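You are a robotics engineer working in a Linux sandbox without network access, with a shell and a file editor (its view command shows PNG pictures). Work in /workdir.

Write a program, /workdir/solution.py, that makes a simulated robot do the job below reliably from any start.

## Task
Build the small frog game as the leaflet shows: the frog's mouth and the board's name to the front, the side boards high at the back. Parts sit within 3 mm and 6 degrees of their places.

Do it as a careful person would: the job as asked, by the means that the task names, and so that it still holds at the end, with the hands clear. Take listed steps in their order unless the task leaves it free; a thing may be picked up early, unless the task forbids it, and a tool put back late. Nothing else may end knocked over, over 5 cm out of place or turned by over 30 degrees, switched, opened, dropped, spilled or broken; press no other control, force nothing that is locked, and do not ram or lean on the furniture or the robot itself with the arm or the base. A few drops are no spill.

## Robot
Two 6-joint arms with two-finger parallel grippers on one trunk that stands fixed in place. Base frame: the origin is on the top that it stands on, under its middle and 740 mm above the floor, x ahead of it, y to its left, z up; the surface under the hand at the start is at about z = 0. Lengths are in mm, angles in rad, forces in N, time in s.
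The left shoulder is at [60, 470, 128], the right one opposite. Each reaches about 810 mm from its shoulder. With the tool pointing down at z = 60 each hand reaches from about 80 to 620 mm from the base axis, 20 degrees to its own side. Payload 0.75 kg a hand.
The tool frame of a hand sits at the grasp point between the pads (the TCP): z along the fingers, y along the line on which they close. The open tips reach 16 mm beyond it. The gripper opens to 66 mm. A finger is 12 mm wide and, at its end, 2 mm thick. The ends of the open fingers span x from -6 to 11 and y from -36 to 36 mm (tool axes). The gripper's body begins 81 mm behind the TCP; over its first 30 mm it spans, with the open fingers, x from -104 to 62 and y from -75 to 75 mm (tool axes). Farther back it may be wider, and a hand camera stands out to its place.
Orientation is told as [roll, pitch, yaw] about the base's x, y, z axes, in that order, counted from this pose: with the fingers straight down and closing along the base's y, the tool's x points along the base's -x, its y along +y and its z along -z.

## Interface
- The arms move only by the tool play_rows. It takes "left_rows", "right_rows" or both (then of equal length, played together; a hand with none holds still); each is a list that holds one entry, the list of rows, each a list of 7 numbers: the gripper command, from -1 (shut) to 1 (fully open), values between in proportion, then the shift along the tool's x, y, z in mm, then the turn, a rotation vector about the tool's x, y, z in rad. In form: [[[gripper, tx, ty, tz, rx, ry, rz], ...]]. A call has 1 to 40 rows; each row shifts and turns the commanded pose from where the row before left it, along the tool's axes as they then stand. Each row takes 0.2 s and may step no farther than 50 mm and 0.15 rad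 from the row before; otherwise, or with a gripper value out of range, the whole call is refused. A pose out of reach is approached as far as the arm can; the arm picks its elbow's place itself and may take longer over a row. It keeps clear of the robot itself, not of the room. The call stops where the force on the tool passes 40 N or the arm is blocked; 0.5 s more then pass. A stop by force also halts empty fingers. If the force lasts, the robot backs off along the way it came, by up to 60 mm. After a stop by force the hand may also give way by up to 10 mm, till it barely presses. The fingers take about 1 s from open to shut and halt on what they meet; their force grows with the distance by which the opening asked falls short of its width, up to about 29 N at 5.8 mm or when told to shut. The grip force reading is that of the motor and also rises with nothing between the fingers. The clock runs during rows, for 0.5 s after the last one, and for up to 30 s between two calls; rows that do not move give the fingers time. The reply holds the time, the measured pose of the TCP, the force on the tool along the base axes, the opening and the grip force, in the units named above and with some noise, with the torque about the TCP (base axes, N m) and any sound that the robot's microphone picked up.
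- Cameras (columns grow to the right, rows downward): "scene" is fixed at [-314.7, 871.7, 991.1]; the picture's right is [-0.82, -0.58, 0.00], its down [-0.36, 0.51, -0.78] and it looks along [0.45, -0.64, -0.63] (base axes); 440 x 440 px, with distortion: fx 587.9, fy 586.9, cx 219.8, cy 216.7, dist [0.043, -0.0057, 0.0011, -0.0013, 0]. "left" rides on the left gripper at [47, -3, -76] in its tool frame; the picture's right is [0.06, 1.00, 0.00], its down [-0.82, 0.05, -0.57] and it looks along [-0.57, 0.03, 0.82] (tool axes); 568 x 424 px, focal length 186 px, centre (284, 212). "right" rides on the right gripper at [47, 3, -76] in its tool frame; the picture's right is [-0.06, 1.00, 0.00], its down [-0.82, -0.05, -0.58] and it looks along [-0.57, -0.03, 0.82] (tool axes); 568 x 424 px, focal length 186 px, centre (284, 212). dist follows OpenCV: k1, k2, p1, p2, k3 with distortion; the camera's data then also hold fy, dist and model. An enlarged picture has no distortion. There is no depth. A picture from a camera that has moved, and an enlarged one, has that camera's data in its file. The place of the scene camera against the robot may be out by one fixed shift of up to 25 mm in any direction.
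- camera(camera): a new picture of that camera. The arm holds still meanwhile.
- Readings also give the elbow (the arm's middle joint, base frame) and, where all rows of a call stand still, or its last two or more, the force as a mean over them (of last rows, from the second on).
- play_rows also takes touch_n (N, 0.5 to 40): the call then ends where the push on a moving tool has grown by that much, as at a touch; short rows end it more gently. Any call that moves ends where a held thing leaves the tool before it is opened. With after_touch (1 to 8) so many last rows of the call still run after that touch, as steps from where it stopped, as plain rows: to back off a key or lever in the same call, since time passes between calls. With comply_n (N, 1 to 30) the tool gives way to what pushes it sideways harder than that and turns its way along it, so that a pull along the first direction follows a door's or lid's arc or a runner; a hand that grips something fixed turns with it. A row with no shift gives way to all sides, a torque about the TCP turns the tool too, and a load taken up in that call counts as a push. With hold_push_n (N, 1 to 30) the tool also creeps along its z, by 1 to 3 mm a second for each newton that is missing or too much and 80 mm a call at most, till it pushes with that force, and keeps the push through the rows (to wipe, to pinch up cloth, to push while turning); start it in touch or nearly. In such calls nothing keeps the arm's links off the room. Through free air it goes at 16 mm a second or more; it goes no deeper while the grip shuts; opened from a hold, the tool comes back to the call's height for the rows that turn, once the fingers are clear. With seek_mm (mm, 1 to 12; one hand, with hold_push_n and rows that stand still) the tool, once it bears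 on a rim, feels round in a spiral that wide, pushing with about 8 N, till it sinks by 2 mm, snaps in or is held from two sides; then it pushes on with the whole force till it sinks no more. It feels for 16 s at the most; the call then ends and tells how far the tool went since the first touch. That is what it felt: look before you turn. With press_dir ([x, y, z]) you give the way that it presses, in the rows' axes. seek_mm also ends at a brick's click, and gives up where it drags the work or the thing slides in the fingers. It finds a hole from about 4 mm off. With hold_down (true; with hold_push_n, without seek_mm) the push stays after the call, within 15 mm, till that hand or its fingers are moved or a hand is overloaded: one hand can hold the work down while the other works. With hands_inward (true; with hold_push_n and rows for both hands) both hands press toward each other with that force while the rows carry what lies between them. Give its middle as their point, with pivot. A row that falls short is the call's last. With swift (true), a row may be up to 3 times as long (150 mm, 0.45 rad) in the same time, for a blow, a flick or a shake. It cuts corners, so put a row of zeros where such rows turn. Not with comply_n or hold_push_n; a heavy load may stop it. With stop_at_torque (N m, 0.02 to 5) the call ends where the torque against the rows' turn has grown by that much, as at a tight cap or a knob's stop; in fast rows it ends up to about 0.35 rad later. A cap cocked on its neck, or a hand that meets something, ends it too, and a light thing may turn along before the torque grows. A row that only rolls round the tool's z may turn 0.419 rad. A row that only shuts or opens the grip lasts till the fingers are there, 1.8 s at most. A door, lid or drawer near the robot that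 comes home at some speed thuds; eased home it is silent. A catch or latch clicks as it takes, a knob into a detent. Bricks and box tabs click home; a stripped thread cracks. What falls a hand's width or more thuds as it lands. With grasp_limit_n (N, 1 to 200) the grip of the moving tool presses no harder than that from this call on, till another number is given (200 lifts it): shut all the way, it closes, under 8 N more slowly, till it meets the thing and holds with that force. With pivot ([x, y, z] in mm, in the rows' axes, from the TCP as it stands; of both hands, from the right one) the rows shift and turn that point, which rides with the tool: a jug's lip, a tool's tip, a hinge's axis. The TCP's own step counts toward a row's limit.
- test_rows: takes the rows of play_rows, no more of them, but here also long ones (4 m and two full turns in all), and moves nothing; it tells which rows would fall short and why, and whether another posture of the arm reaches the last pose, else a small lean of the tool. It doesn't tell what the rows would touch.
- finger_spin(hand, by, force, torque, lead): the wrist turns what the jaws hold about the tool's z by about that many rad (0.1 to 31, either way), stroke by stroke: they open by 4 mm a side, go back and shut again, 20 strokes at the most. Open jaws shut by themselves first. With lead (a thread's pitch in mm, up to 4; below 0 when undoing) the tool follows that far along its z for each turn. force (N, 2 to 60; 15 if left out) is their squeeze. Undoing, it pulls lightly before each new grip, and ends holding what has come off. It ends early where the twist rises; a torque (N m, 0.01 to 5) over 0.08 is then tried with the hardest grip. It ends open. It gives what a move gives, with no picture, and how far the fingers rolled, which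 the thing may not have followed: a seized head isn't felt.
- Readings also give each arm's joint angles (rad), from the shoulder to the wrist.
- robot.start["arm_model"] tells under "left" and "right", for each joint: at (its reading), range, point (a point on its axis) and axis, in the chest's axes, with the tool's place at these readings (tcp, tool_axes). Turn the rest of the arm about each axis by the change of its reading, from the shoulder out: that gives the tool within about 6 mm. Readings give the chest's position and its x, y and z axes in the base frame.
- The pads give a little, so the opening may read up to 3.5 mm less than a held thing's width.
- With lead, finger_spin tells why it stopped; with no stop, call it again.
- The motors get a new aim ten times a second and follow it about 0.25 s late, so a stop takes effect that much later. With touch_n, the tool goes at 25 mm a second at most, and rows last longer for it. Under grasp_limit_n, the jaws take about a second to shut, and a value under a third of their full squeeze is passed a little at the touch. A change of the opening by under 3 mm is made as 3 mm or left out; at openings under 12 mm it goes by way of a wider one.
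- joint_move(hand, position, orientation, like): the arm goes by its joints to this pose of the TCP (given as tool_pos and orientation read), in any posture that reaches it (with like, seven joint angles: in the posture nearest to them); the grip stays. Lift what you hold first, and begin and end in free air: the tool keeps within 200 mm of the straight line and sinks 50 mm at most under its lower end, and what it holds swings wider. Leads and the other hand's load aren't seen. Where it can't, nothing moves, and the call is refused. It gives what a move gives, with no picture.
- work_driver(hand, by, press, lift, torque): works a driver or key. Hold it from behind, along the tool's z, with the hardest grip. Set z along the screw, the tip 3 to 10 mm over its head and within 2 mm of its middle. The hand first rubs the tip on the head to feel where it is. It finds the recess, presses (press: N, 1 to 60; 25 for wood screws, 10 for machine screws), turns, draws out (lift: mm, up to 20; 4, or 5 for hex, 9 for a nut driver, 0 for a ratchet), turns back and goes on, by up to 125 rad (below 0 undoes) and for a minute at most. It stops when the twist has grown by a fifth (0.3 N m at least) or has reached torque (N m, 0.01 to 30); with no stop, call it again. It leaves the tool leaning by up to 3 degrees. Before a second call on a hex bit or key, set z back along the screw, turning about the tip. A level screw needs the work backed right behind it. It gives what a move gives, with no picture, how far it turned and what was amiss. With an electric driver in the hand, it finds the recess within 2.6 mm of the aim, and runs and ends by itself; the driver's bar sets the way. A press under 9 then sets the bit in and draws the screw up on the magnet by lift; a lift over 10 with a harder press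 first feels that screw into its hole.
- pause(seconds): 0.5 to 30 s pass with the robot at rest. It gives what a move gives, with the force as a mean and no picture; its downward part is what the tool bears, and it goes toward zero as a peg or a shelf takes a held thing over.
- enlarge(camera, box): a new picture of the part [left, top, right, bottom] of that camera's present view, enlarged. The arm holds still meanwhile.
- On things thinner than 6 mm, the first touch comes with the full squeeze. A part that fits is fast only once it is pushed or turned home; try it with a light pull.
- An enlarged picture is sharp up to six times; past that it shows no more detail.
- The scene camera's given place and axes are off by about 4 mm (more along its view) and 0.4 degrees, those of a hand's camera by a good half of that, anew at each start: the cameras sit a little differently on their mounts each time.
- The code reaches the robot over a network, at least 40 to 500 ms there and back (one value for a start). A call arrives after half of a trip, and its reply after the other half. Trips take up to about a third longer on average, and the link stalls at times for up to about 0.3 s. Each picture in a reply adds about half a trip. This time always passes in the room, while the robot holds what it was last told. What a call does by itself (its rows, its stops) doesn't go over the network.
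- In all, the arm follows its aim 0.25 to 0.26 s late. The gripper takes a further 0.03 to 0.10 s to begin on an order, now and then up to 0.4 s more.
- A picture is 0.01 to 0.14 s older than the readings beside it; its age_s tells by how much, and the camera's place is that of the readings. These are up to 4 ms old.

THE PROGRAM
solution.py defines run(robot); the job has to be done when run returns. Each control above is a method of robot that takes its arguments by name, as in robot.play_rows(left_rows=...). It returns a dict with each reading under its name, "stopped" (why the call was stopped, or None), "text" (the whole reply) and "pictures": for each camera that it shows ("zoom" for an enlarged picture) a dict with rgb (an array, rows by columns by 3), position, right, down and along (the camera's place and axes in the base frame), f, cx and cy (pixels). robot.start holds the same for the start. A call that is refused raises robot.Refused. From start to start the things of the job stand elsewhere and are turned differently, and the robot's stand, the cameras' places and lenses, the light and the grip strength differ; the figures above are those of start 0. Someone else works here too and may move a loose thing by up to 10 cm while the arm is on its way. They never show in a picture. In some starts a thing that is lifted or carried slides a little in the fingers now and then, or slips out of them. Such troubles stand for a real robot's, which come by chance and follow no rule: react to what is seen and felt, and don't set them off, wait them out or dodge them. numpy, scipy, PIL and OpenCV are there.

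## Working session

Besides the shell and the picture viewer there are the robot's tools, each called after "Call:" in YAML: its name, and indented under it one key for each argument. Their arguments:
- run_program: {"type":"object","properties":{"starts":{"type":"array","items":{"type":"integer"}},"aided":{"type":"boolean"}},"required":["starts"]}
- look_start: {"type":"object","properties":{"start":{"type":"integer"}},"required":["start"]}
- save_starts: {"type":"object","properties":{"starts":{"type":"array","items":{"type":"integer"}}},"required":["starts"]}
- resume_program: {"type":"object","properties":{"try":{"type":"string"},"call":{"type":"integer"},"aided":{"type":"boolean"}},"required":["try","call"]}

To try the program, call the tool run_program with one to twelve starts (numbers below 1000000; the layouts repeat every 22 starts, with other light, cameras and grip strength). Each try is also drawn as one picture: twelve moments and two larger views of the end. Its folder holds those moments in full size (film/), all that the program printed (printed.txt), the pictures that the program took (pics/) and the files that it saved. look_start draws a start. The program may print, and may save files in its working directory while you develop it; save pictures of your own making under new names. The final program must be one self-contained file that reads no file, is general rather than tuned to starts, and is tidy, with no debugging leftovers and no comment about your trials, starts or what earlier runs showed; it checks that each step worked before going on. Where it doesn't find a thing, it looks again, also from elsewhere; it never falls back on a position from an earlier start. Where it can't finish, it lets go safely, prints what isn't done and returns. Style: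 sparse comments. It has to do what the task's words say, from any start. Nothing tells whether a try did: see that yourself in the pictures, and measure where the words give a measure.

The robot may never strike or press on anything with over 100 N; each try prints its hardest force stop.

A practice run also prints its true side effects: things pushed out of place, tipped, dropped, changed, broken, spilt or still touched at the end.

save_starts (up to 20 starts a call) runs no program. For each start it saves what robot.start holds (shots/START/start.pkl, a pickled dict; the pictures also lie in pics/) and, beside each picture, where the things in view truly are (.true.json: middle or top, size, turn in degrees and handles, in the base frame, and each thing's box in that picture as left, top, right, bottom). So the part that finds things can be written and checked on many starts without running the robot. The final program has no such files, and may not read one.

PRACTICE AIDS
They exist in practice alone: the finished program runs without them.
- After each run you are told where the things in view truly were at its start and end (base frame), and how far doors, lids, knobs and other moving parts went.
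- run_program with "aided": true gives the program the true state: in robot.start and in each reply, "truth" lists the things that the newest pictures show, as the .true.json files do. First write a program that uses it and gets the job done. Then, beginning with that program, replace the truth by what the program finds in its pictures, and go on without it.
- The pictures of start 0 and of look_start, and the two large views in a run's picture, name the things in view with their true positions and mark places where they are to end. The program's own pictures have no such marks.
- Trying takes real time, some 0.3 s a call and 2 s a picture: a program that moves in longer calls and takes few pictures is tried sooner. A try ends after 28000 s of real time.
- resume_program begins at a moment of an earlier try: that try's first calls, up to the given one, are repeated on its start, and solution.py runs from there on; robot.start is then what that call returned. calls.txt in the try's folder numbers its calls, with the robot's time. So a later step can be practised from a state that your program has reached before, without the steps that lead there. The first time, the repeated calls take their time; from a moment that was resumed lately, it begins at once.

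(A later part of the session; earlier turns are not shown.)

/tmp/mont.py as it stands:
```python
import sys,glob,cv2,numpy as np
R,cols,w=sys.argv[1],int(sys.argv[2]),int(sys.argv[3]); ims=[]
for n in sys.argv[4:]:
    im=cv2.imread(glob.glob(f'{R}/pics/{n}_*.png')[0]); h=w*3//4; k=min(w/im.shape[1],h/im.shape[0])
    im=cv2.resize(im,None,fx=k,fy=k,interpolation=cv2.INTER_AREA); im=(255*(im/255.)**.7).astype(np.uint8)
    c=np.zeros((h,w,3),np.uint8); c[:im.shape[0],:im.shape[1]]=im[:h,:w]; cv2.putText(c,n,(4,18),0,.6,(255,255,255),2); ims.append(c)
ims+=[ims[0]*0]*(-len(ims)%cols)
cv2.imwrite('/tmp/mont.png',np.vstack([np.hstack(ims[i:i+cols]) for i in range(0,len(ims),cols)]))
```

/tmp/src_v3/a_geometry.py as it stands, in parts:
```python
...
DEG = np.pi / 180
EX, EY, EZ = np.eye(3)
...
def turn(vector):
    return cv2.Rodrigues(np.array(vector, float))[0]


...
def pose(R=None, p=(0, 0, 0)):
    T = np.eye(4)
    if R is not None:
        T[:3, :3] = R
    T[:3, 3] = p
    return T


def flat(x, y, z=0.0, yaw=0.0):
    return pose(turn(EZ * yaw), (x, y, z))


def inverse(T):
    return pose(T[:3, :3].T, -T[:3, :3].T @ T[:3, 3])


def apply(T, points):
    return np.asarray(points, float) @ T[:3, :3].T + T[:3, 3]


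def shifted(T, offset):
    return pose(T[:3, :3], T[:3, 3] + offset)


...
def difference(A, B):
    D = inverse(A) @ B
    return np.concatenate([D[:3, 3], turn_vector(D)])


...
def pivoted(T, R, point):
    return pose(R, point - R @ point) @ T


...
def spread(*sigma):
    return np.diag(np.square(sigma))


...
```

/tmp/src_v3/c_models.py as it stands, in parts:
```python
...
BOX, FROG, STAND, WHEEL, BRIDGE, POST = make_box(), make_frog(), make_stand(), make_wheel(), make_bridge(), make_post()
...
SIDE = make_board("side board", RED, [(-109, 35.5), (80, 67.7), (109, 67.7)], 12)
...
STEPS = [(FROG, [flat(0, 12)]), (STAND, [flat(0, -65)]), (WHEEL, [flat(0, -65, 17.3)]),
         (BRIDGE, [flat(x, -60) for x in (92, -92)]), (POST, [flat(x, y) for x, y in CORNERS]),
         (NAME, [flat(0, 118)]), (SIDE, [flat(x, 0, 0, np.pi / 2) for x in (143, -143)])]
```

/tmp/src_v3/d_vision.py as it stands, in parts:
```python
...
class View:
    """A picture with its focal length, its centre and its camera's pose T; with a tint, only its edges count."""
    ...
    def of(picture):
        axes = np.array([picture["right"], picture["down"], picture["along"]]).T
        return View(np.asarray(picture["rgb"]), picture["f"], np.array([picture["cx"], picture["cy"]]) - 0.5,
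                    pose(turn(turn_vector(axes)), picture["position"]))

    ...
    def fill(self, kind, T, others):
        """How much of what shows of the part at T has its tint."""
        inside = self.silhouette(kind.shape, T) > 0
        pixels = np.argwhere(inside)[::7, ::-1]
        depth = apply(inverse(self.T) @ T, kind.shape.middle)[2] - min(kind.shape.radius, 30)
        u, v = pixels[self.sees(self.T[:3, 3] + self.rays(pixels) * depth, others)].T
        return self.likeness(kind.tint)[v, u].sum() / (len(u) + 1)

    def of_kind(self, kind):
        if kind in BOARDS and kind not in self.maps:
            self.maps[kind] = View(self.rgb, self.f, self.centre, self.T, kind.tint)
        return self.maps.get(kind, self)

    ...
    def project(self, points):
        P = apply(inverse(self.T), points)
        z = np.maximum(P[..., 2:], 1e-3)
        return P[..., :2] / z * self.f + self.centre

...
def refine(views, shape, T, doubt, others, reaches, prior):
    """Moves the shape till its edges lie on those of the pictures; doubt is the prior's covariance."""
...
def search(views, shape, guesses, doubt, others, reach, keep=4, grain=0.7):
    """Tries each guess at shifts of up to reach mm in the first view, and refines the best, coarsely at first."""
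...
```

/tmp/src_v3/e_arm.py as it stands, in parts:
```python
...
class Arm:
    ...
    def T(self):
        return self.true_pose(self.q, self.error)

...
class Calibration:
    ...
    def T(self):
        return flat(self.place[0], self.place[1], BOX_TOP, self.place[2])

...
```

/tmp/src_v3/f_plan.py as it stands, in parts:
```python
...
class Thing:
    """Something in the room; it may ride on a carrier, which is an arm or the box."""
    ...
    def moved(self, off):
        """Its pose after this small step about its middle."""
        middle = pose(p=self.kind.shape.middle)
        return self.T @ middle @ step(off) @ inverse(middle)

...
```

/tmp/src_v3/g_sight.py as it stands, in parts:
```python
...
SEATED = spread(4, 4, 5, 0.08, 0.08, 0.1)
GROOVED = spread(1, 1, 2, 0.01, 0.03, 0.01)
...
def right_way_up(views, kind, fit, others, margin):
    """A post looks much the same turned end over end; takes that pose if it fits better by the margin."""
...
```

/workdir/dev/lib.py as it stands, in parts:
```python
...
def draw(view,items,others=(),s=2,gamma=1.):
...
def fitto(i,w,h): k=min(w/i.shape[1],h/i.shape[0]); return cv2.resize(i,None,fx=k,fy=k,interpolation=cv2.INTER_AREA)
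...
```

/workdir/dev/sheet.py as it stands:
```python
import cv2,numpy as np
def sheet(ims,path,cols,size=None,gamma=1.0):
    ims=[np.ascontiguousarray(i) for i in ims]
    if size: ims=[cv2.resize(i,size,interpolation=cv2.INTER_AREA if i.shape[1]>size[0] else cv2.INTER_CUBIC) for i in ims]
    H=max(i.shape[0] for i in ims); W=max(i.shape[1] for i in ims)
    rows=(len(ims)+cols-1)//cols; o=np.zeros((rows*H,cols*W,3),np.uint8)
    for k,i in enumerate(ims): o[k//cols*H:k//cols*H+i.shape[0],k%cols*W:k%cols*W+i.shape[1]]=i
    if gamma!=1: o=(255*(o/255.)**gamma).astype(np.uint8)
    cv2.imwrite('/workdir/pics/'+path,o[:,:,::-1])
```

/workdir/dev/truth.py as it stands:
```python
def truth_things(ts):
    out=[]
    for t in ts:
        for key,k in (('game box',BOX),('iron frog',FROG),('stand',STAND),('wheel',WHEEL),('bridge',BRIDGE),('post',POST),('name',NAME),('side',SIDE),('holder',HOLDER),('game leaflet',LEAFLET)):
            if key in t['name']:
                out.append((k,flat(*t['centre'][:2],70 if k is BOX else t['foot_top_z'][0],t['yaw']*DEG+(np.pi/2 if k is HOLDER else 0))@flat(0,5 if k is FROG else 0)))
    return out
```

View /tmp/mont.png

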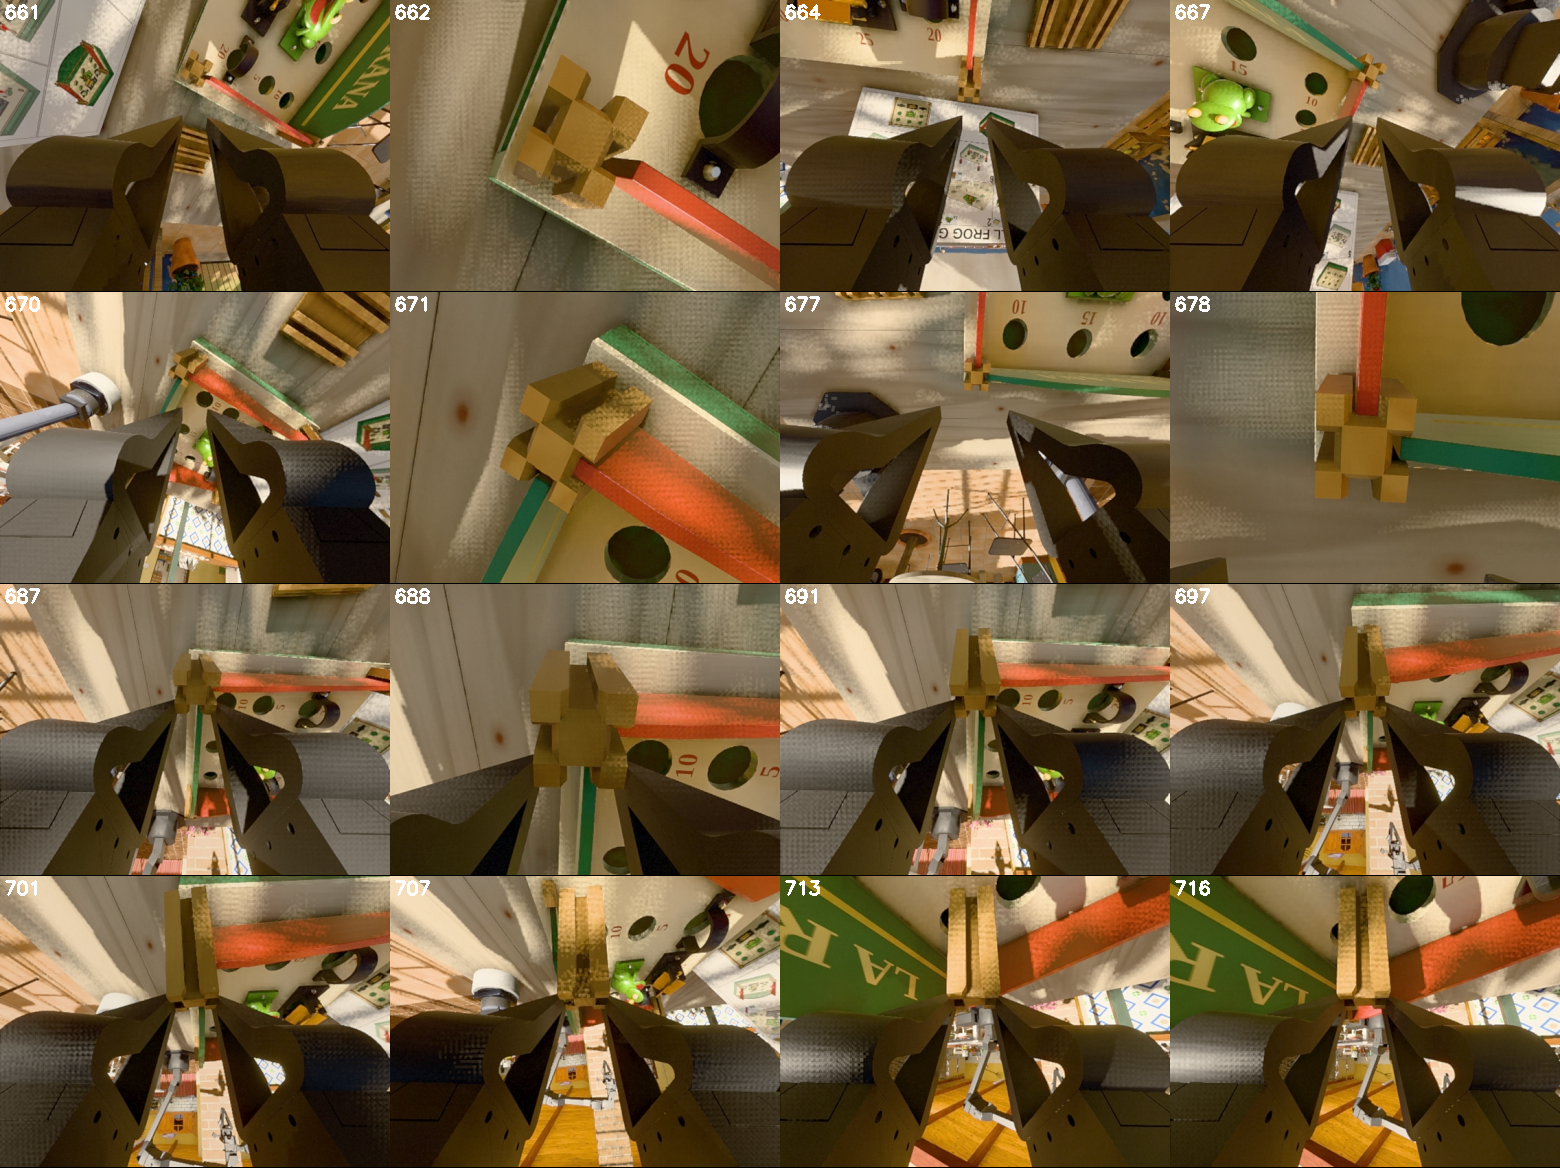

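```bash
cd /workdir; sed -n 1,228p src/d_vision.py | grep -nE "^def |^class |    def " ; sed -n '/^class View/,/def project/p' src/d_vision.py; sed -n '/def look(/,/def in_view/p' src/e_arm.py; sed -n '/def close_look/,/^    def [a-z_]*(self.*$/p' src/h_survey.py; sed -n '/def lose/,/^$/p' src/h_survey.py; sed -n '/^class Fit/,$p' src/d_vision.py
```

```text
9:class View:
12:    def __init__(self, rgb, f, centre, T, tint=None):
21:    def of(picture):
27:    def hues(self):
34:    def likeness(self, tint):
38:    def fill(self, kind, T, others):
46:    def of_kind(self, kind):
51:    def coarse(self, point, grain):
58:    def project(self, points):
63:    def rays(self, pixels):
67:    def onto(self, pixels, z):
71:    def inside(self, pixels, border=2):
74:    def sees(self, points, others, border=2):
82:    def edge_maps(self, cell):
93:    def silhouette(self, shape, T):
102:def sample(image, pixels):
107:def visible_edges(view, shape, T, others=()):
123:def edge_frames(view, shape, T, index):
132:def edge_profiles(view, uv, along, normal, reach, pale):
143:def find_edges(view, uv, along, normal, reach, pale=False):
156:class Fit:
159:    def __init__(self, T, share=0.0, count=0, cov=None):
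164:def refine(views, shape, T, doubt, others, reaches, prior):
195:def best_shifts(view, shape, T, others, reach, keep=3):
214:def search(views, shape, guesses, doubt, others, reach, keep=4, grain=0.7):
class View:
    """A picture with its focal length, its centre and its camera's pose T; with a tint, only its edges count."""

    def __init__(self, rgb, f, centre, T, tint=None):
        self.rgb, self.f, self.centre, self.T, self.tint = rgb, f, centre, T, tint
        self.size = np.array(rgb.shape[1::-1])
        self.soft = cv2.GaussianBlur(rgb.astype(np.float32), (0, 0), 0.7) + 14
        self.tones = np.log(self.soft) @ TONES
        self.gate = np.ones(rgb.shape[:2], np.float32) if tint is None else cv2.dilate(self.likeness(tint), np.ones((5, 5)))
        self.maps = {}

    @staticmethod
    def of(picture):
        axes = np.array([picture["right"], picture["down"], picture["along"]]).T
        return View(np.asarray(picture["rgb"]), picture["f"], np.array([picture["cx"], picture["cy"]]) - 0.5,
                    pose(turn(turn_vector(axes)), picture["position"]))

    def hues(self):
        """Lightness and yellowness against the surroundings, and redness against grey wood."""
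        hues = np.log(self.soft) @ HUES
        small = np.clip((cv2.resize(hues, (71, 53), interpolation=cv2.INTER_AREA) + (-2, 0, 1)) * 64, 0, 255)
        ground = cv2.resize(cv2.medianBlur(small.astype(np.uint8), 19), tuple(self.size)) / 64 - (-2, 0, 1)
        return (hues - ground * (1, 0, 1) - (0, 0.17, 0)).astype(np.float32)

    def likeness(self, tint):
        weights, low, high = tint
        return np.clip((self.hues @ np.float32(weights) - low) / (high - low), 0, 1)

    def fill(self, kind, T, others):
        """How much of what shows of the part at T has its tint."""
        inside = self.silhouette(kind.shape, T) > 0
        pixels = np.argwhere(inside)[::7, ::-1]
        depth = apply(inverse(self.T) @ T, kind.shape.middle)[2] - min(kind.shape.radius, 30)
        u, v = pixels[self.sees(self.T[:3, 3] + self.rays(pixels) * depth, others)].T
        return self.likeness(kind.tint)[v, u].sum() / (len(u) + 1)

    def of_kind(self, kind):
        if kind in BOARDS and kind not in self.maps:
            self.maps[kind] = View(self.rgb, self.f, self.centre, self.T, kind.tint)
        return self.maps.get(kind, self)

    def coarse(self, point, grain):
        """The picture shrunk till a pixel is about that many mm wide at the point."""
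        n = int(np.clip(grain * self.f / np.linalg.norm(point - self.T[:3, 3]), 1, 4))
        w, h = self.size // n
        rgb = cv2.resize(self.rgb[:h * n, :w * n], (w, h), interpolation=cv2.INTER_AREA)
        return self if n == 1 else View(rgb, self.f / n, (self.centre + 0.5) / n - 0.5, self.T, self.tint)

    def project(self, points):
    def look(self, box=None):
        if box is None:
            view = View.of(self.robot.camera(camera=self.side)["pictures"][self.side])
        else:
            view = View.of(self.robot.enlarge(camera=self.side, box=[float(v) for v in box])["pictures"]["zoom"])
        self.read = view.T @ inverse(self.mount)
        view.T = self.T @ self.lens()
        return view

    def look_at(self, points, border):
        """A picture enlarged on these points, with a border of that many mm."""
        whole = self.first_view
        P = apply(inverse(self.T @ self.lens()), points)
        depth = np.maximum(P[:, 2:], 20)
        uv = np.clip(P[:, :2] / depth * whole.f + whole.centre, 0, whole.size)
        part = np.clip(((np.ptp(uv, axis=0) + 2 * border * whole.f / depth.mean()) / whole.size).max(), 1 / 4, 1)
        corner = np.clip((uv.min(0) + uv.max(0) - whole.size * part) / 2, 0, whole.size * (1 - part))
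        return self.look() if part > 0.9 else self.look([*corner, *(corner + whole.size * part)])


class Calibration:
    """A Kalman filter over the box's place and both arms' unknowns, fed with sightings of the box."""

    def __init__(self, arms):
        self.columns = {arm: 3 + i * len(Arm.UNKNOWN) + np.arange(len(Arm.UNKNOWN)) for i, arm in enumerate(arms)}
        self.place = np.zeros(3)
        self.cov = spread(1, 1, 1, *np.tile(Arm.UNKNOWN, len(arms)))

    @property
    def T(self):
        return flat(self.place[0], self.place[1], BOX_TOP, self.place[2])

    def forget(self, columns, sigma):
        self.cov[columns], self.cov[:, columns] = 0, 0
        self.cov[np.ix_(columns, columns)] = spread(*sigma)

    def put_box(self, T):
        self.place = np.array([T[0, 3], T[1, 3], yaw_of(T)])
        self.forget([0, 1, 2], (20, 20, 0.1))

    def nudge_box(self):
        self.cov[:3, :3] += spread(0.4, 0.4, 0.002)

    def leave(self, arm):
        arm.error[-6:] = 0
        self.forget(self.columns[arm][-6:], Arm.UNKNOWN[-6:])

    def linearise(self, arm, seen):
        """The sighting's departure from what is expected, and how that hangs on the unknowns."""
        q = arm.q

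        def departure(x):
            camera = arm.true_pose(q, x[3:]) @ arm.lens(x[3:])
            return difference(inverse(camera) @ flat(x[0], x[1], BOX_TOP, x[2]), seen)

        x = np.concatenate([self.place, arm.error])
        off, J = departure(x), np.zeros((6, len(self.cov)))
        for column, dx in zip([0, 1, 2, *self.columns[arm]], np.eye(len(x)) * 1e-5):
            J[:, column] = (off - departure(x + dx)) / 1e-5
        return off, J

    def doubt(self, arm):
        """The covariance of the box's pose as this arm's camera would see it."""
        _, J = self.linearise(arm, inverse(arm.T @ arm.lens()) @ self.T)
        return J @ self.cov @ J.T

    def update(self, arm, seen, cov):
        """seen: the box in the camera's frame. Tells whether it agrees with the earlier sightings."""
        off, J = self.linearise(arm, seen)
        S = J @ self.cov @ J.T + 2 * cov + spread(0.15, 0.15, 0.15, 0.0007, 0.0007, 0.0007)
        if off @ np.linalg.solve(S, off) > 60:
            return False
        gain = self.cov @ J.T @ np.linalg.inv(S)
        change = gain @ off
        self.cov -= gain @ S @ gain.T
        self.place += change[:3]
        for each, columns in self.columns.items():
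            each.error += change[columns]
        return True
    def close_look(self, kind, T, slant, subject=None):
        """Takes a camera over a part, tilted about the part's x; returns the arm, or None."""
        target = apply(T, kind.shape.middle)
        along = unit(T[:3, 0] * (1, 1, 0)) if abs(T[2, 0]) < 0.9 else EX
        sight = turn(along * np.copysign(1, along[0]) * slant) @ -EZ

        def wish(R):
            return 12 * (1 - R @ AIM @ sight) + 3 * (kind in BOARDS) * (1 - abs(R[:, 1] @ along))

        for arm in sorted(self.arms, key=lambda arm: np.linalg.norm(target - arm.shoulder)):
            if self.overlook(arm, target, 280 if kind in BOARDS else 200, wish, subject):
                return arm
        return None

    def scan(self):
    def lose(self, part):
        """Forgets where a part is, and with a board the others that share its holder."""
        self.lost, self.falls, self.hints = part.T[:3, 3], True, []
        for each in [part] + [t for t in self.loose() if t.kind in BOARDS and part.kind in BOARDS]:
            each.local = each.carrier = each.seat = None

class Fit:
    """A pose, the share of the visible edge samples that were found there, their count and the covariance."""

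    def __init__(self, T, share=0.0, count=0, cov=None):
        self.T, self.share, self.count, self.cov = T, share, count, cov
        self.merit = share * count ** 0.3


def refine(views, shape, T, doubt, others, reaches, prior):
    """Moves the shape till its edges lie on those of the pictures; doubt is the prior's covariance."""
    weight = np.linalg.inv(doubt)
    for reach in reaches:
        found = []
        for view, hiding in zip(views, others):
            index = visible_edges(view, shape, T, hiding)
            if len(index):
                uv, along, normal = edge_frames(view, shape, T, index)
                offset, trust = find_edges(view, uv, along, normal, reach, shape.pale)
                found.append((view, shape.P[index], normal, uv + normal * offset[:, None], trust))
        if not found:
            return Fit(T)
        for scale in reach * np.array([0.6, 0.4, 0.3, 0.25]):
            H, g, good, count = weight.copy(), weight @ difference(T, prior), 0, 0
            for view, P, normal, goal, trust in found:
                C = inverse(view.T) @ T
                Q = apply(C, P)
                xy = Q[:, :2] / Q[:, 2:]
                error = np.sum((goal - view.centre - xy * view.f) * normal, axis=1)
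                pull = np.column_stack([normal, -np.sum(normal * xy, axis=1)]) * view.f / Q[:, 2:] @ C[:3, :3]
                J = np.hstack([pull, np.cross(P, pull)])
                w = trust / (1 + (error / scale) ** 2 / 2) ** 2 / (2 * scale) ** 2
                H += J.T @ (J * w[:, None])
                g += J.T @ (w * error)
                good += np.sum(np.minimum(2 * trust, 1) * (np.abs(error) < 1.2))
                count += len(P)
            T = T @ step(np.linalg.solve(H, g))
    return Fit(T, good / count, count, np.linalg.inv(H))


def best_shifts(view, shape, T, others, reach, keep=3):
    """The shifts in the picture, of up to reach pixels, that lay most of the shape's edges on edges."""
    index = visible_edges(view, shape, T, others)
    if len(index) < 10:
        return []
    index = index[::1 + len(index) // 200]
    uv, _, normal = edge_frames(view, shape, T, index)
    cell = max(1, round(reach / 16))
    maps = view.edge_maps(cell)
    n = int(np.ceil(reach / cell))
    turns = np.round(np.arctan2(normal[:, 1], normal[:, 0]) / np.pi * 8).astype(int) % 8
    score = np.zeros((2 * n + 1, 2 * n + 1), np.float32)
    for (u, v), k in zip(np.round((uv + 0.5) / cell - 0.5).astype(int) + PAD, turns):
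        score += maps[k][v - n:v + n + 1, u - n:u + n + 1]
    peaks = np.argwhere(score >= cv2.dilate(score, np.ones((5, 5))))
    peaks = sorted(peaks, key=lambda p: -score[tuple(p)])[:keep]
    return [(score[tuple(p)] / (len(uv) + 15), uv.mean(axis=0), (p[::-1] - n) * cell) for p in peaks]


def search(views, shape, guesses, doubt, others, reach, keep=4, grain=0.7):
    """Tries each guess at shifts of up to reach mm in the first view, and refines the best, coarsely at first."""
    middle = apply(guesses[0], shape.middle)
    rough = [view.coarse(middle, grain) for view in views]
    eye, trials = rough[0].T[:3, 3], []
    pixels = max(3, reach * rough[0].f / np.linalg.norm(middle - eye))
    for T in guesses:
        for score, uv, shift in best_shifts(rough[0], shape, T, others[0], pixels):
            R = turn(np.cross(unit(rough[0].rays(uv)), unit(rough[0].rays(uv + shift))))
            trials.append((score, pose(R, eye - R @ eye) @ T, T))
    trials.sort(key=lambda t: -t[0])
    fits = [(refine(rough, shape, T, doubt, others, (6, 4, 3, 2), prior), prior) for _, T, prior in trials[:keep]]
    fits.sort(key=lambda f: -f[0].merit)
    fits = [refine(views, shape, fit.T, doubt, others, (3, 2, 2), prior) for fit, prior in fits[:1 + keep // 3]]
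    return max(fits, key=lambda f: f.merit, default=Fit(guesses[0]))
```

```bash
cd /workdir; cat > /tmp/r124.py <<'P'
exec(open('/workdir/dev/lib.py').read())
def load(R,n):
    f=glob.glob(f'{R}/pics/{n}_*.png')[0]; d=json.load(open(f[:-3]+'json')); d['rgb']=cv2.imread(f)[...,::-1].copy(); return View.of(d)
R='/workdir/runs/054_start124'; B=flat(318,60,70,87*DEG)
parts=[(k,B@s) for k,ss in STEPS for s in ss]
ims=[]
for n in (661,664,667,670):
    w,z=load(R,n),load(R,n+1)
    oth=[(k.bulk,T,1) for k,T in parts]
    g=[pivoted(shifted(B,dz*EZ),turn(w.T[:3,2]*a),w.T[:3,3]) for a in (0,.04,-.04,.08,-.08) for dz in (0,8,-8)]
    f=search([w],BOX.shape,g,spread(20,20,20,.1,.1,.1),[oth],50,keep=8,grain=1.5)
    C=B@inverse(f.T); w.T=C@w.T; z.T=C@z.T
    i=min((i for i,(k,T) in enumerate(parts) if k is POST),key=lambda i:np.linalg.norm(z.project(apply(parts[i][1],[POST.shape.middle]))[0]-z.size/2))
    t=Thing(POST,parts[i][1]); oth=[(k.bulk,T,1) for j,(k,T) in enumerate(parts) if j!=i]+[(BOX.bulk,B,0)]
    print(n,'box share %.2f'%f.share,'post',t.T[:3,3])
    rounds=[[t.moved(a*POST.play) for a in (0,.15,-.15)],[t.moved(np.array([0,0,h,0,0,0])) for h in np.arange(4,22,6)]]
    m=pose(p=POST.shape.middle); fs=[]
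    for r in rounds:
        fit=search([z],POST.shape,r,SEATED,[oth],12); fs.append(fit)
        print('   share %.2f n %d merit %.2f'%(fit.share,fit.count,fit.merit),difference(t.T@m,fit.T@m)*(1,1,1,57,57,57),'fill %.2f'%z.fill(POST,fit.T,oth))
        ims.append(fitto(draw(z,[(POST.shape,fit.T)],oth,s=1,gamma=.7),390,300))
    best=max(fs,key=lambda f:f.merit); o=right_way_up([z],POST,best,[oth],.08); print('   flipped',o is not best,'%.2f'%o.share)
sheet(ims,'/tmp/mont.png',4)
P
python /tmp/r124.py
```

```text
661 box share 0.93 post [443.32 196.63  70.  ]
   share 0.61 n 238 merit 3.16 [ 1.01 -7.25  1.97 -1.02 -3.6  -0.  ] fill 0.44
   share 0.53 n 197 merit 2.58 [-0.75 -7.35  2.72 -0.95 -0.29 -0.06] fill 0.47
   flipped False 0.61
664 box share 0.85 post [443.32 196.63  70.  ]
   share 0.54 n 238 merit 2.77 [-3.57  0.32 18.85  1.24  0.38  0.53] fill 0.69
   share 0.62 n 240 merit 3.22 [-3.22  2.54 22.6   1.52  0.25  0.03] fill 0.71
   flipped True 0.77
667 box share 0.54 post [207.65 208.98  70.  ]
   share 0.88 n 225 merit 4.44 [-0.94  3.59  1.52 -6.3   0.04  0.01] fill 0.50
   share 0.88 n 226 merit 4.46 [-0.94  3.59  1.56 -6.3   0.03  0.02] fill 0.50
   flipped False 0.88
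670 box share 0.44 post [207.65 208.98  70.  ]
   share 0.87 n 317 merit 4.89 [-0.65  3.38  0.15 -6.51  0.29 -0.27] fill 0.46
   share 0.86 n 318 merit 4.86 [-0.64  3.38  0.18 -6.51  0.29 -0.27] fill 0.46
   flipped False 0.87
```

```bash
cd /workdir; python /tmp/mont.py runs/054_start124 3 530 637 642 662 665 668 671 658 654 678
```

```text
(no output)
```

View /tmp/mont.png

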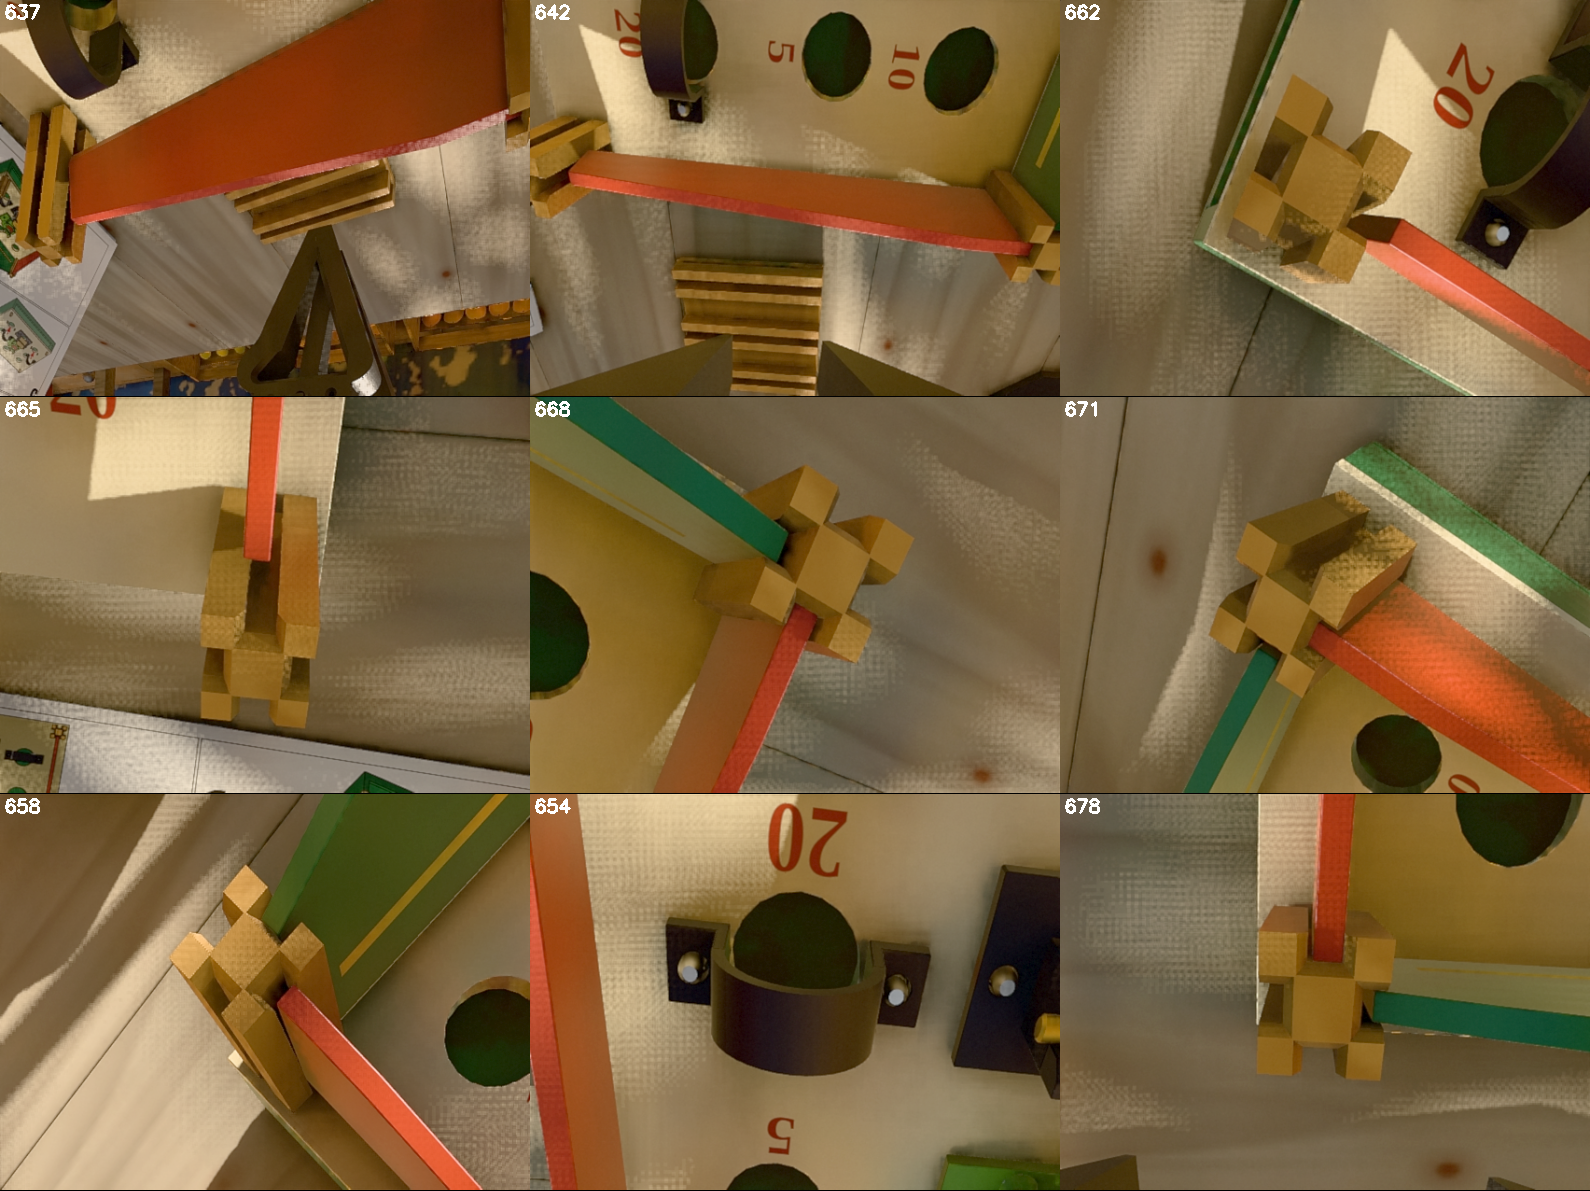

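```bash
cd /workdir; cat > /tmp/r124b.py <<'P'
exec(open('/tmp/r124.py').read().split("ims=[]")[0])
ims=[]
for n in (636,641):
    w,z=load(R,n),load(R,n+1); z=z.of_kind(SIDE)
    oth=[(k.bulk,T,1) for k,T in parts]
    g=[pivoted(shifted(B,dz*EZ),turn(w.T[:3,2]*a),w.T[:3,3]) for a in (0,.04,-.04,.08,-.08) for dz in (0,8,-8)]
    f=search([w],BOX.shape,g,spread(20,20,20,.1,.1,.1),[oth],50,keep=8,grain=1.5)
    C=B@inverse(f.T); w.T=C@w.T; z.T=C@z.T
    i=max((i for i,(k,T) in enumerate(parts) if k is SIDE),key=lambda i:parts[i][1][1,3])
    t=Thing(SIDE,parts[i][1]); oth=[(k.bulk,T,1) for j,(k,T) in enumerate(parts) if j!=i]+[(BOX.bulk,B,0)]
    print(n,'box share %.2f n %d'%(f.share,f.count),'eye',apply(inverse(t.T),z.T[:3,3]))
    rounds=[[t.T],[t.moved(np.array([0,0,h,0,p,0])) for h in np.arange(4,74,6) for p in (0,.09,-.09)]]
    m=pose(p=SIDE.shape.middle)
    for r in rounds:
        fit=search([z],SIDE.shape,r,GROOVED,[oth],12,keep=4 if len(r)<9 else 9)
        print('   share %.2f n %d merit %.2f'%(fit.share,fit.count,fit.merit),difference(t.T@m,fit.T@m)*(1,1,1,57,57,57))
        ims.append(fitto(draw(z,[(SIDE.shape,fit.T)],oth,s=1,gamma=.7),568,424))
    for p in (.1,):
        T=t.T@pivoted(np.eye(4),turn(EY*p),np.array([109,0,0.]))
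        fit=refine([z],SIDE.shape,T,spread(3,2,3,.03,.03,.02),[oth],(8,6,4,3,2,2),T)
        print('   hung: share %.2f n %d merit %.2f'%(fit.share,fit.count,fit.merit),difference(t.T@m,fit.T@m)*(1,1,1,57,57,57))
        ims.append(fitto(draw(z,[(SIDE.shape,fit.T)],oth,s=1,gamma=.7),568,424))
sheet(ims,'/tmp/mont.png',3)
P
python /tmp/r124b.py
```

```text
636 box share 0.69 n 50 eye [102.77 192.28 260.71]
   share 0.04 n 110 merit 0.18 [-0.83  0.71 -2.49 -0.16 -1.7  -0.22]
   share 0.55 n 167 merit 2.56 [ 3.73 -2.44 23.61  0.97  2.49 -0.16]
   hung: share 0.02 n 143 merit 0.08 [ 4.02  0.02 10.66 -0.    5.69 -0.02]
641 box share 0.86 n 148 eye [ 28.6   82.39 290.58]
   share 0.96 n 143 merit 4.25 [ 1.97 -1.55  1.55  0.87  3.39  0.92]
   share 0.96 n 156 merit 4.35 [0.09 0.43 7.63 0.11 5.5  0.25]
   hung: share 0.94 n 156 merit 4.29 [3.53 0.09 6.71 0.47 5.27 0.29]
```

View /tmp/mont.png

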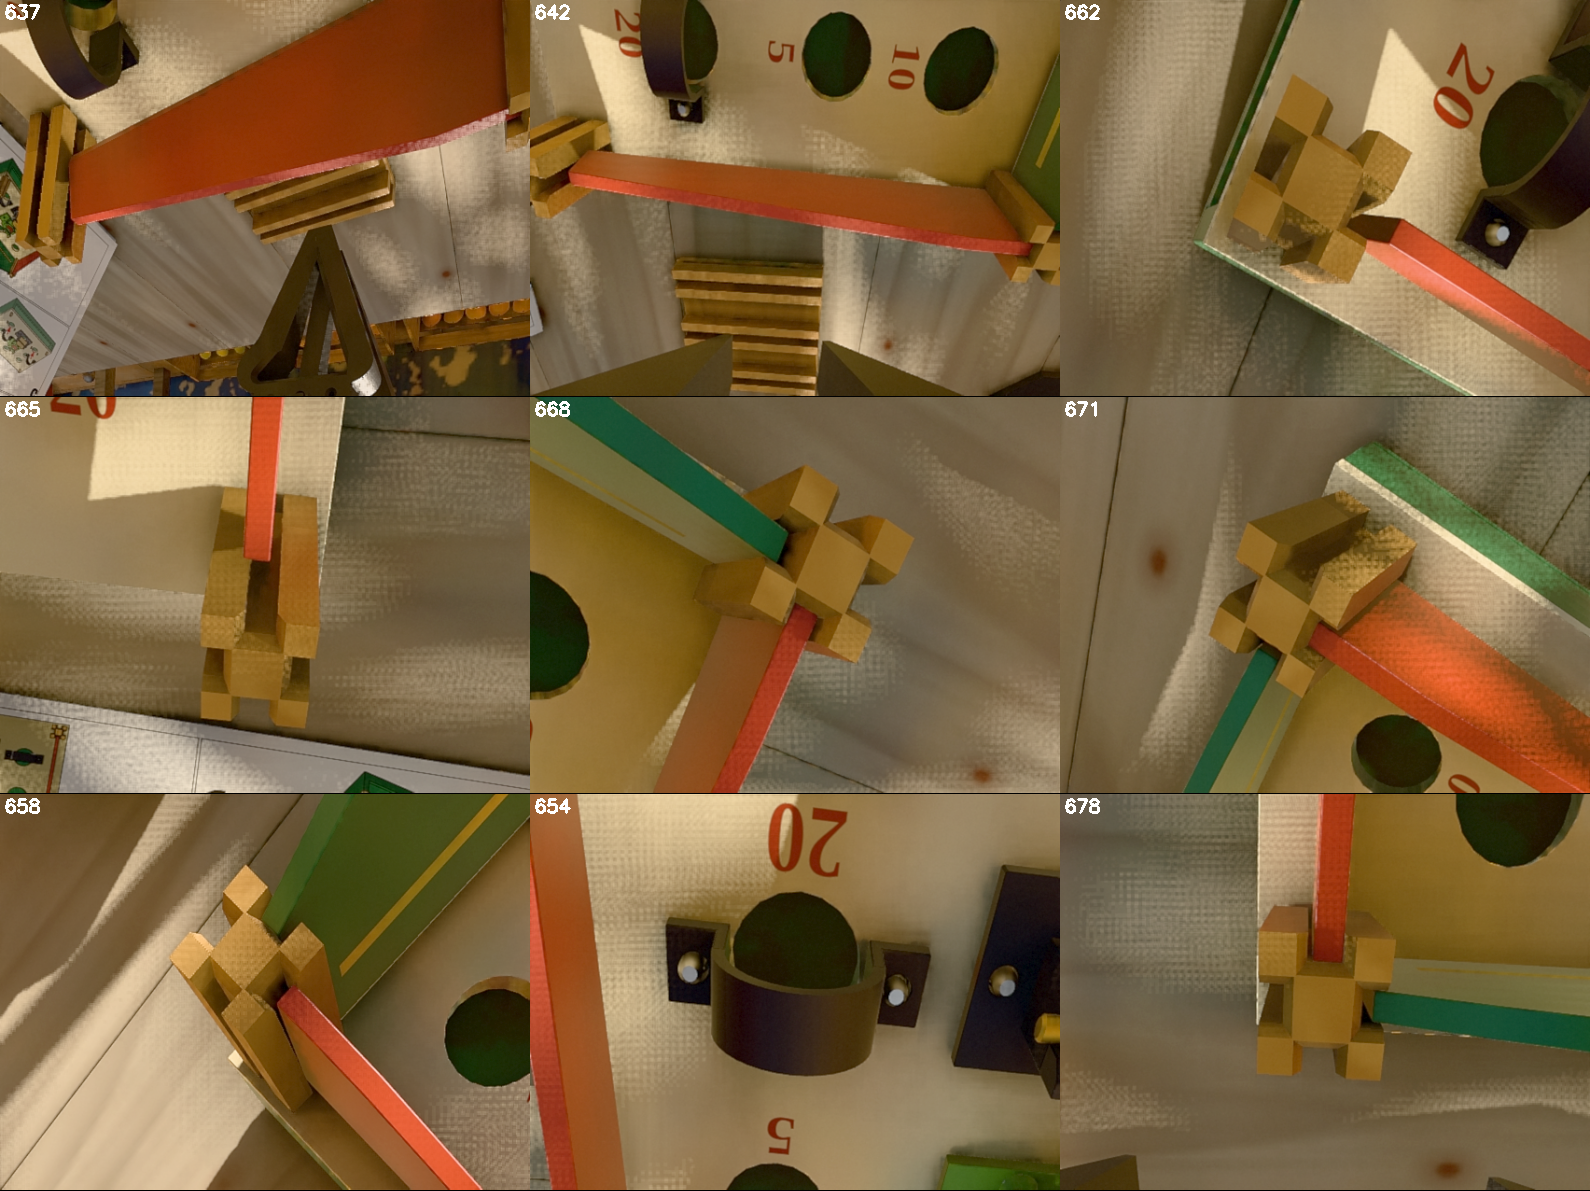

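```bash
cd /workdir; cat dev/hook.py | head -70; ls runs | grep -E '^04[23]' | head -30; ls runs/042_start66
```

```text
# ---- development hook
import pickle, time, traceback, sys
np.set_printoptions(precision=1, suppress=True, linewidth=200)
LOG = []
class Spy:
    def __init__(s, robot): s.robot, s.start, s.Refused, s.n, s.truth, s.last, s.pics = robot, robot.start, robot.Refused, 0, robot.start.get('truth'), robot.start, 0
    def __getattr__(s, name):
        f = getattr(s.robot, name)
        def call(**k):
            r = f(**k); s.n += 1; s.pics += name in ('camera', 'enlarge')
            if r.get('truth') and name in ('camera', 'enlarge'): s.truth = r['truth']
            if name == 'play_rows': s.last = r
            if r.get('stopped'): say('STOP', r['stopped'], r.get('left_tool_pos'), r.get('right_tool_pos'), r.get('left_grip_width'), r.get('right_grip_width'))
            return r
        return call
SPY = None; W = None
OUT = open('log.txt', 'w')
def say(*a): print(f'[{SPY.n}]', *a, file=OUT, flush=True)
def f6(d): return f'{np.round(d[:3],1)} {np.round(d[3:]/DEG,1)}'
def true_near(kind, T):
    if not SPY.truth: return None
    c = [U @ flat(0, 0, 0, 2*np.pi*k/kind.turns) for K, U in truth_things(SPY.truth) if K is kind for k in range(kind.turns)]
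    return min(c, key=lambda U: np.linalg.norm(difference(T, U) * [1,1,1,30,30,30]), default=None)
NAMES = {id(k.shape): k for k in (BOX, FROG, STAND, WHEEL, BRIDGE, POST, NAME, SIDE, HOLDER, LEAFLET)}
_search = search
def search(views, shape, guesses, doubt, others, reach, **k):
    fit = _search(views, shape, guesses, doubt, others, reach, **k); kind = NAMES[id(shape)]
    caller = sys._getframe(1).f_code.co_name
    if caller == 'sight': caller = sys._getframe(2).f_code.co_name
    if caller == 'identify' or kind is LEAFLET: return fit
    U = true_near(kind, fit.T) if fit.share > .3 else None
    say(f'  #{len(LOG)} {caller} {kind.name} share {fit.share:.2f} n {fit.count} moved', f6(difference(guesses[0], fit.T)), '' if U is None else '| vs truth ' + f6(difference(U, fit.T)))
    LOG.append(dict(tag=caller, kind=kind.name, views=[pack(v, o) for v, o in zip(views, others)], fit=fit.T, share=fit.share, guesses=guesses, doubt=doubt, reach=reach, kw=k, truth=SPY.truth, call=SPY.n))
    return fit
def pack(v, others):
    if not hasattr(v, 'png'): v.png = cv2.imencode('.png', v.rgb)[1]
    return dict(png=v.png, f=v.f, centre=v.centre, T=v.T, others=[(s.solids, T, m) for s, T, m in others])
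def wrap(cls, name, after=None, before=None):
    f = getattr(cls, name)
    def g(s, *a, **k):
        if before: before(s, *a, **k)
        r = f(s, *a, **k)
        if after: after(s, r, *a, **k)
        return r
    setattr(cls, name, g)
def tilt(T): return round(np.arccos(-T[2, 2]) / DEG)
wrap(Planner, 'next_move', lambda s, r, *a: r and say('PLAN', r[1].kind.name, r[0].arm.side, 'from', r[1].T[:3, 3], 'to', r[0].goal[:3, 3], 'tilt', tilt(r[1].T @ r[0].grasp.T), 'cost %.1f' % r[0].cost, 'handover' if r[0].taker else 'stop lean %.0f' % (lean_of(r[0].goal) / DEG) if r[0].seat is None else '', 't %.0f' % SPY.last['time']))
wrap(Watcher, 'travel', lambda s, r, arm, goal: say(' travel', arm.side, goal[:3, 3], 'off', f6(difference(goal, arm.T))))
wrap(Calibration, 'update', lambda s, r, *a: r or say('  box sighting REJECTED'))
wrap(Arm, 'grip', lambda s, r, o: say(' grip', s.side, o, '->', s.width))
wrap(Arm, 'settle', lambda s, r, T, tol, *a, **k: say('  settle %.1f/%.1f' % (r, tol)))
_follow = Arm.follow
def follow(s, poses, free=True):
    _follow(s, poses, free)
    fr = sys._getframe(1)
    if fr.f_code.co_name in ('circle', 'sink'): fr = sys._getframe(2)
    if fr.f_code.co_name == 'lower' and not free:
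        say('  circle' if len(poses) == 24 else '  lower', fr.f_locals['stage'], 'at', f6(difference(fr.f_locals['goal'], fr.f_locals['part'].T)), 'F', np.array(SPY.last[s.side + '_wrist_force']), 'w', s.width)
Arm.follow = follow
wrap(Builder, 'lower', lambda s, r, *a: r or say('  BLOCKED'))
STATES = {}
SEATS = [s for _, ss in STEPS for s in ss]
def dump_state(W):
    who = lambda c: None if c is None else 'box' if c is W.box else W.arms.index(c)
    st = {k: v for k, v in W.arms[0].robot.start.items() if k not in ('pictures', 'text', 'truth')}
    st['pictures'] = {c: {k: v for k, v in p.items() if k != 'rgb'} for c, p in W.arms[0].robot.start['pictures'].items()}
    return pickle.dumps(dict(start=st, place=W.box.place, cov=W.box.cov, extra={k: v for k, v in vars(W).items() if k not in ('arms', 'box', 'things', 'views', 'survey', 'unseen', 'fixed', 'robot', 'body', 'failures', 'hints', 'aim', 'inspected', 'squared')},
        arms=[dict(error=a.error, fs=a.friction.state, fc=a.friction.cov, opening=a.opening, read=a.read, width=a.width, command=a.command, adrift=a.adrift, angles=a.angles) for a in W.arms],
        things=[(t.kind.name, t.local, who(t.carrier), next((i for i, s in enumerate(SEATS) if s is t.seat), None), t.grasp and vars(t.grasp)) for t in W.things]))
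042_start66
042_start68
042_start69
042_start72
042_start73
042_start75
042_start77
042_start78
042_start79
042_start82
042_start83
042_start85
043_start39
043_start44
043_start72
043_start75
043_start77
043_start79
043_start82
043_start83
calls.txt
film
film.png
log.pkl
log.txt
pics
printed.txt
solution.py
states.pkl
```

```bash
cd /workdir; grep -hE "inspect (side|name)" runs/04[23]_*/log.txt runs/038_*/log.txt | python -c "
import sys,re,numpy as np
rows=[]
for l in sys.stdin:
    m=re.search(r'inspect (\w+) board share ([\d.]+) n (\d+) moved \[(.*?)\] \[(.*?)\]',l)
    k,s,n,a,b=m.groups(); rows.append((k,float(s),int(n),*map(float,a.split()),*map(float,b.split())))
for k in ('name','side'):
    R=np.array([r[1:] for r in rows if r[0]==k and r[1]>.35]); print(k,len(R))
    ok=R[np.abs(R[:,4])<4]; print(' |pitch| sorted tail',np.sort(np.abs(ok[:,6]))[-14:],'median',np.median(np.abs(ok[:,6])))
    print(R[np.abs(R[:,6])>1.2].round(2))
"
```

```text
name 65
 |pitch| sorted tail [0.6 0.6 0.7 0.7 0.7 0.8 0.9 0.9 0.9 1.  1.  1.  1.1 1.5] median 0.25
[[ 8.40e-01  2.09e+02 -1.00e-01 -9.00e-01  9.70e+00 -1.60e+00  2.70e+00
  -6.00e-01]
 [ 1.00e+00  2.02e+02 -1.00e-01  2.00e+00  1.00e-01 -6.00e-01  1.50e+00
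   5.00e-01]]
side 135
 |pitch| sorted tail [0.4 0.4 0.4 0.4 0.4 0.4 0.4 0.4 0.5 0.5 0.5 0.5 0.6 0.8] median 0.1
[[ 9.50e-01  1.77e+02 -1.00e-01 -1.00e-01  1.01e+01  3.00e-01 -5.50e+00
  -9.00e-01]]
```

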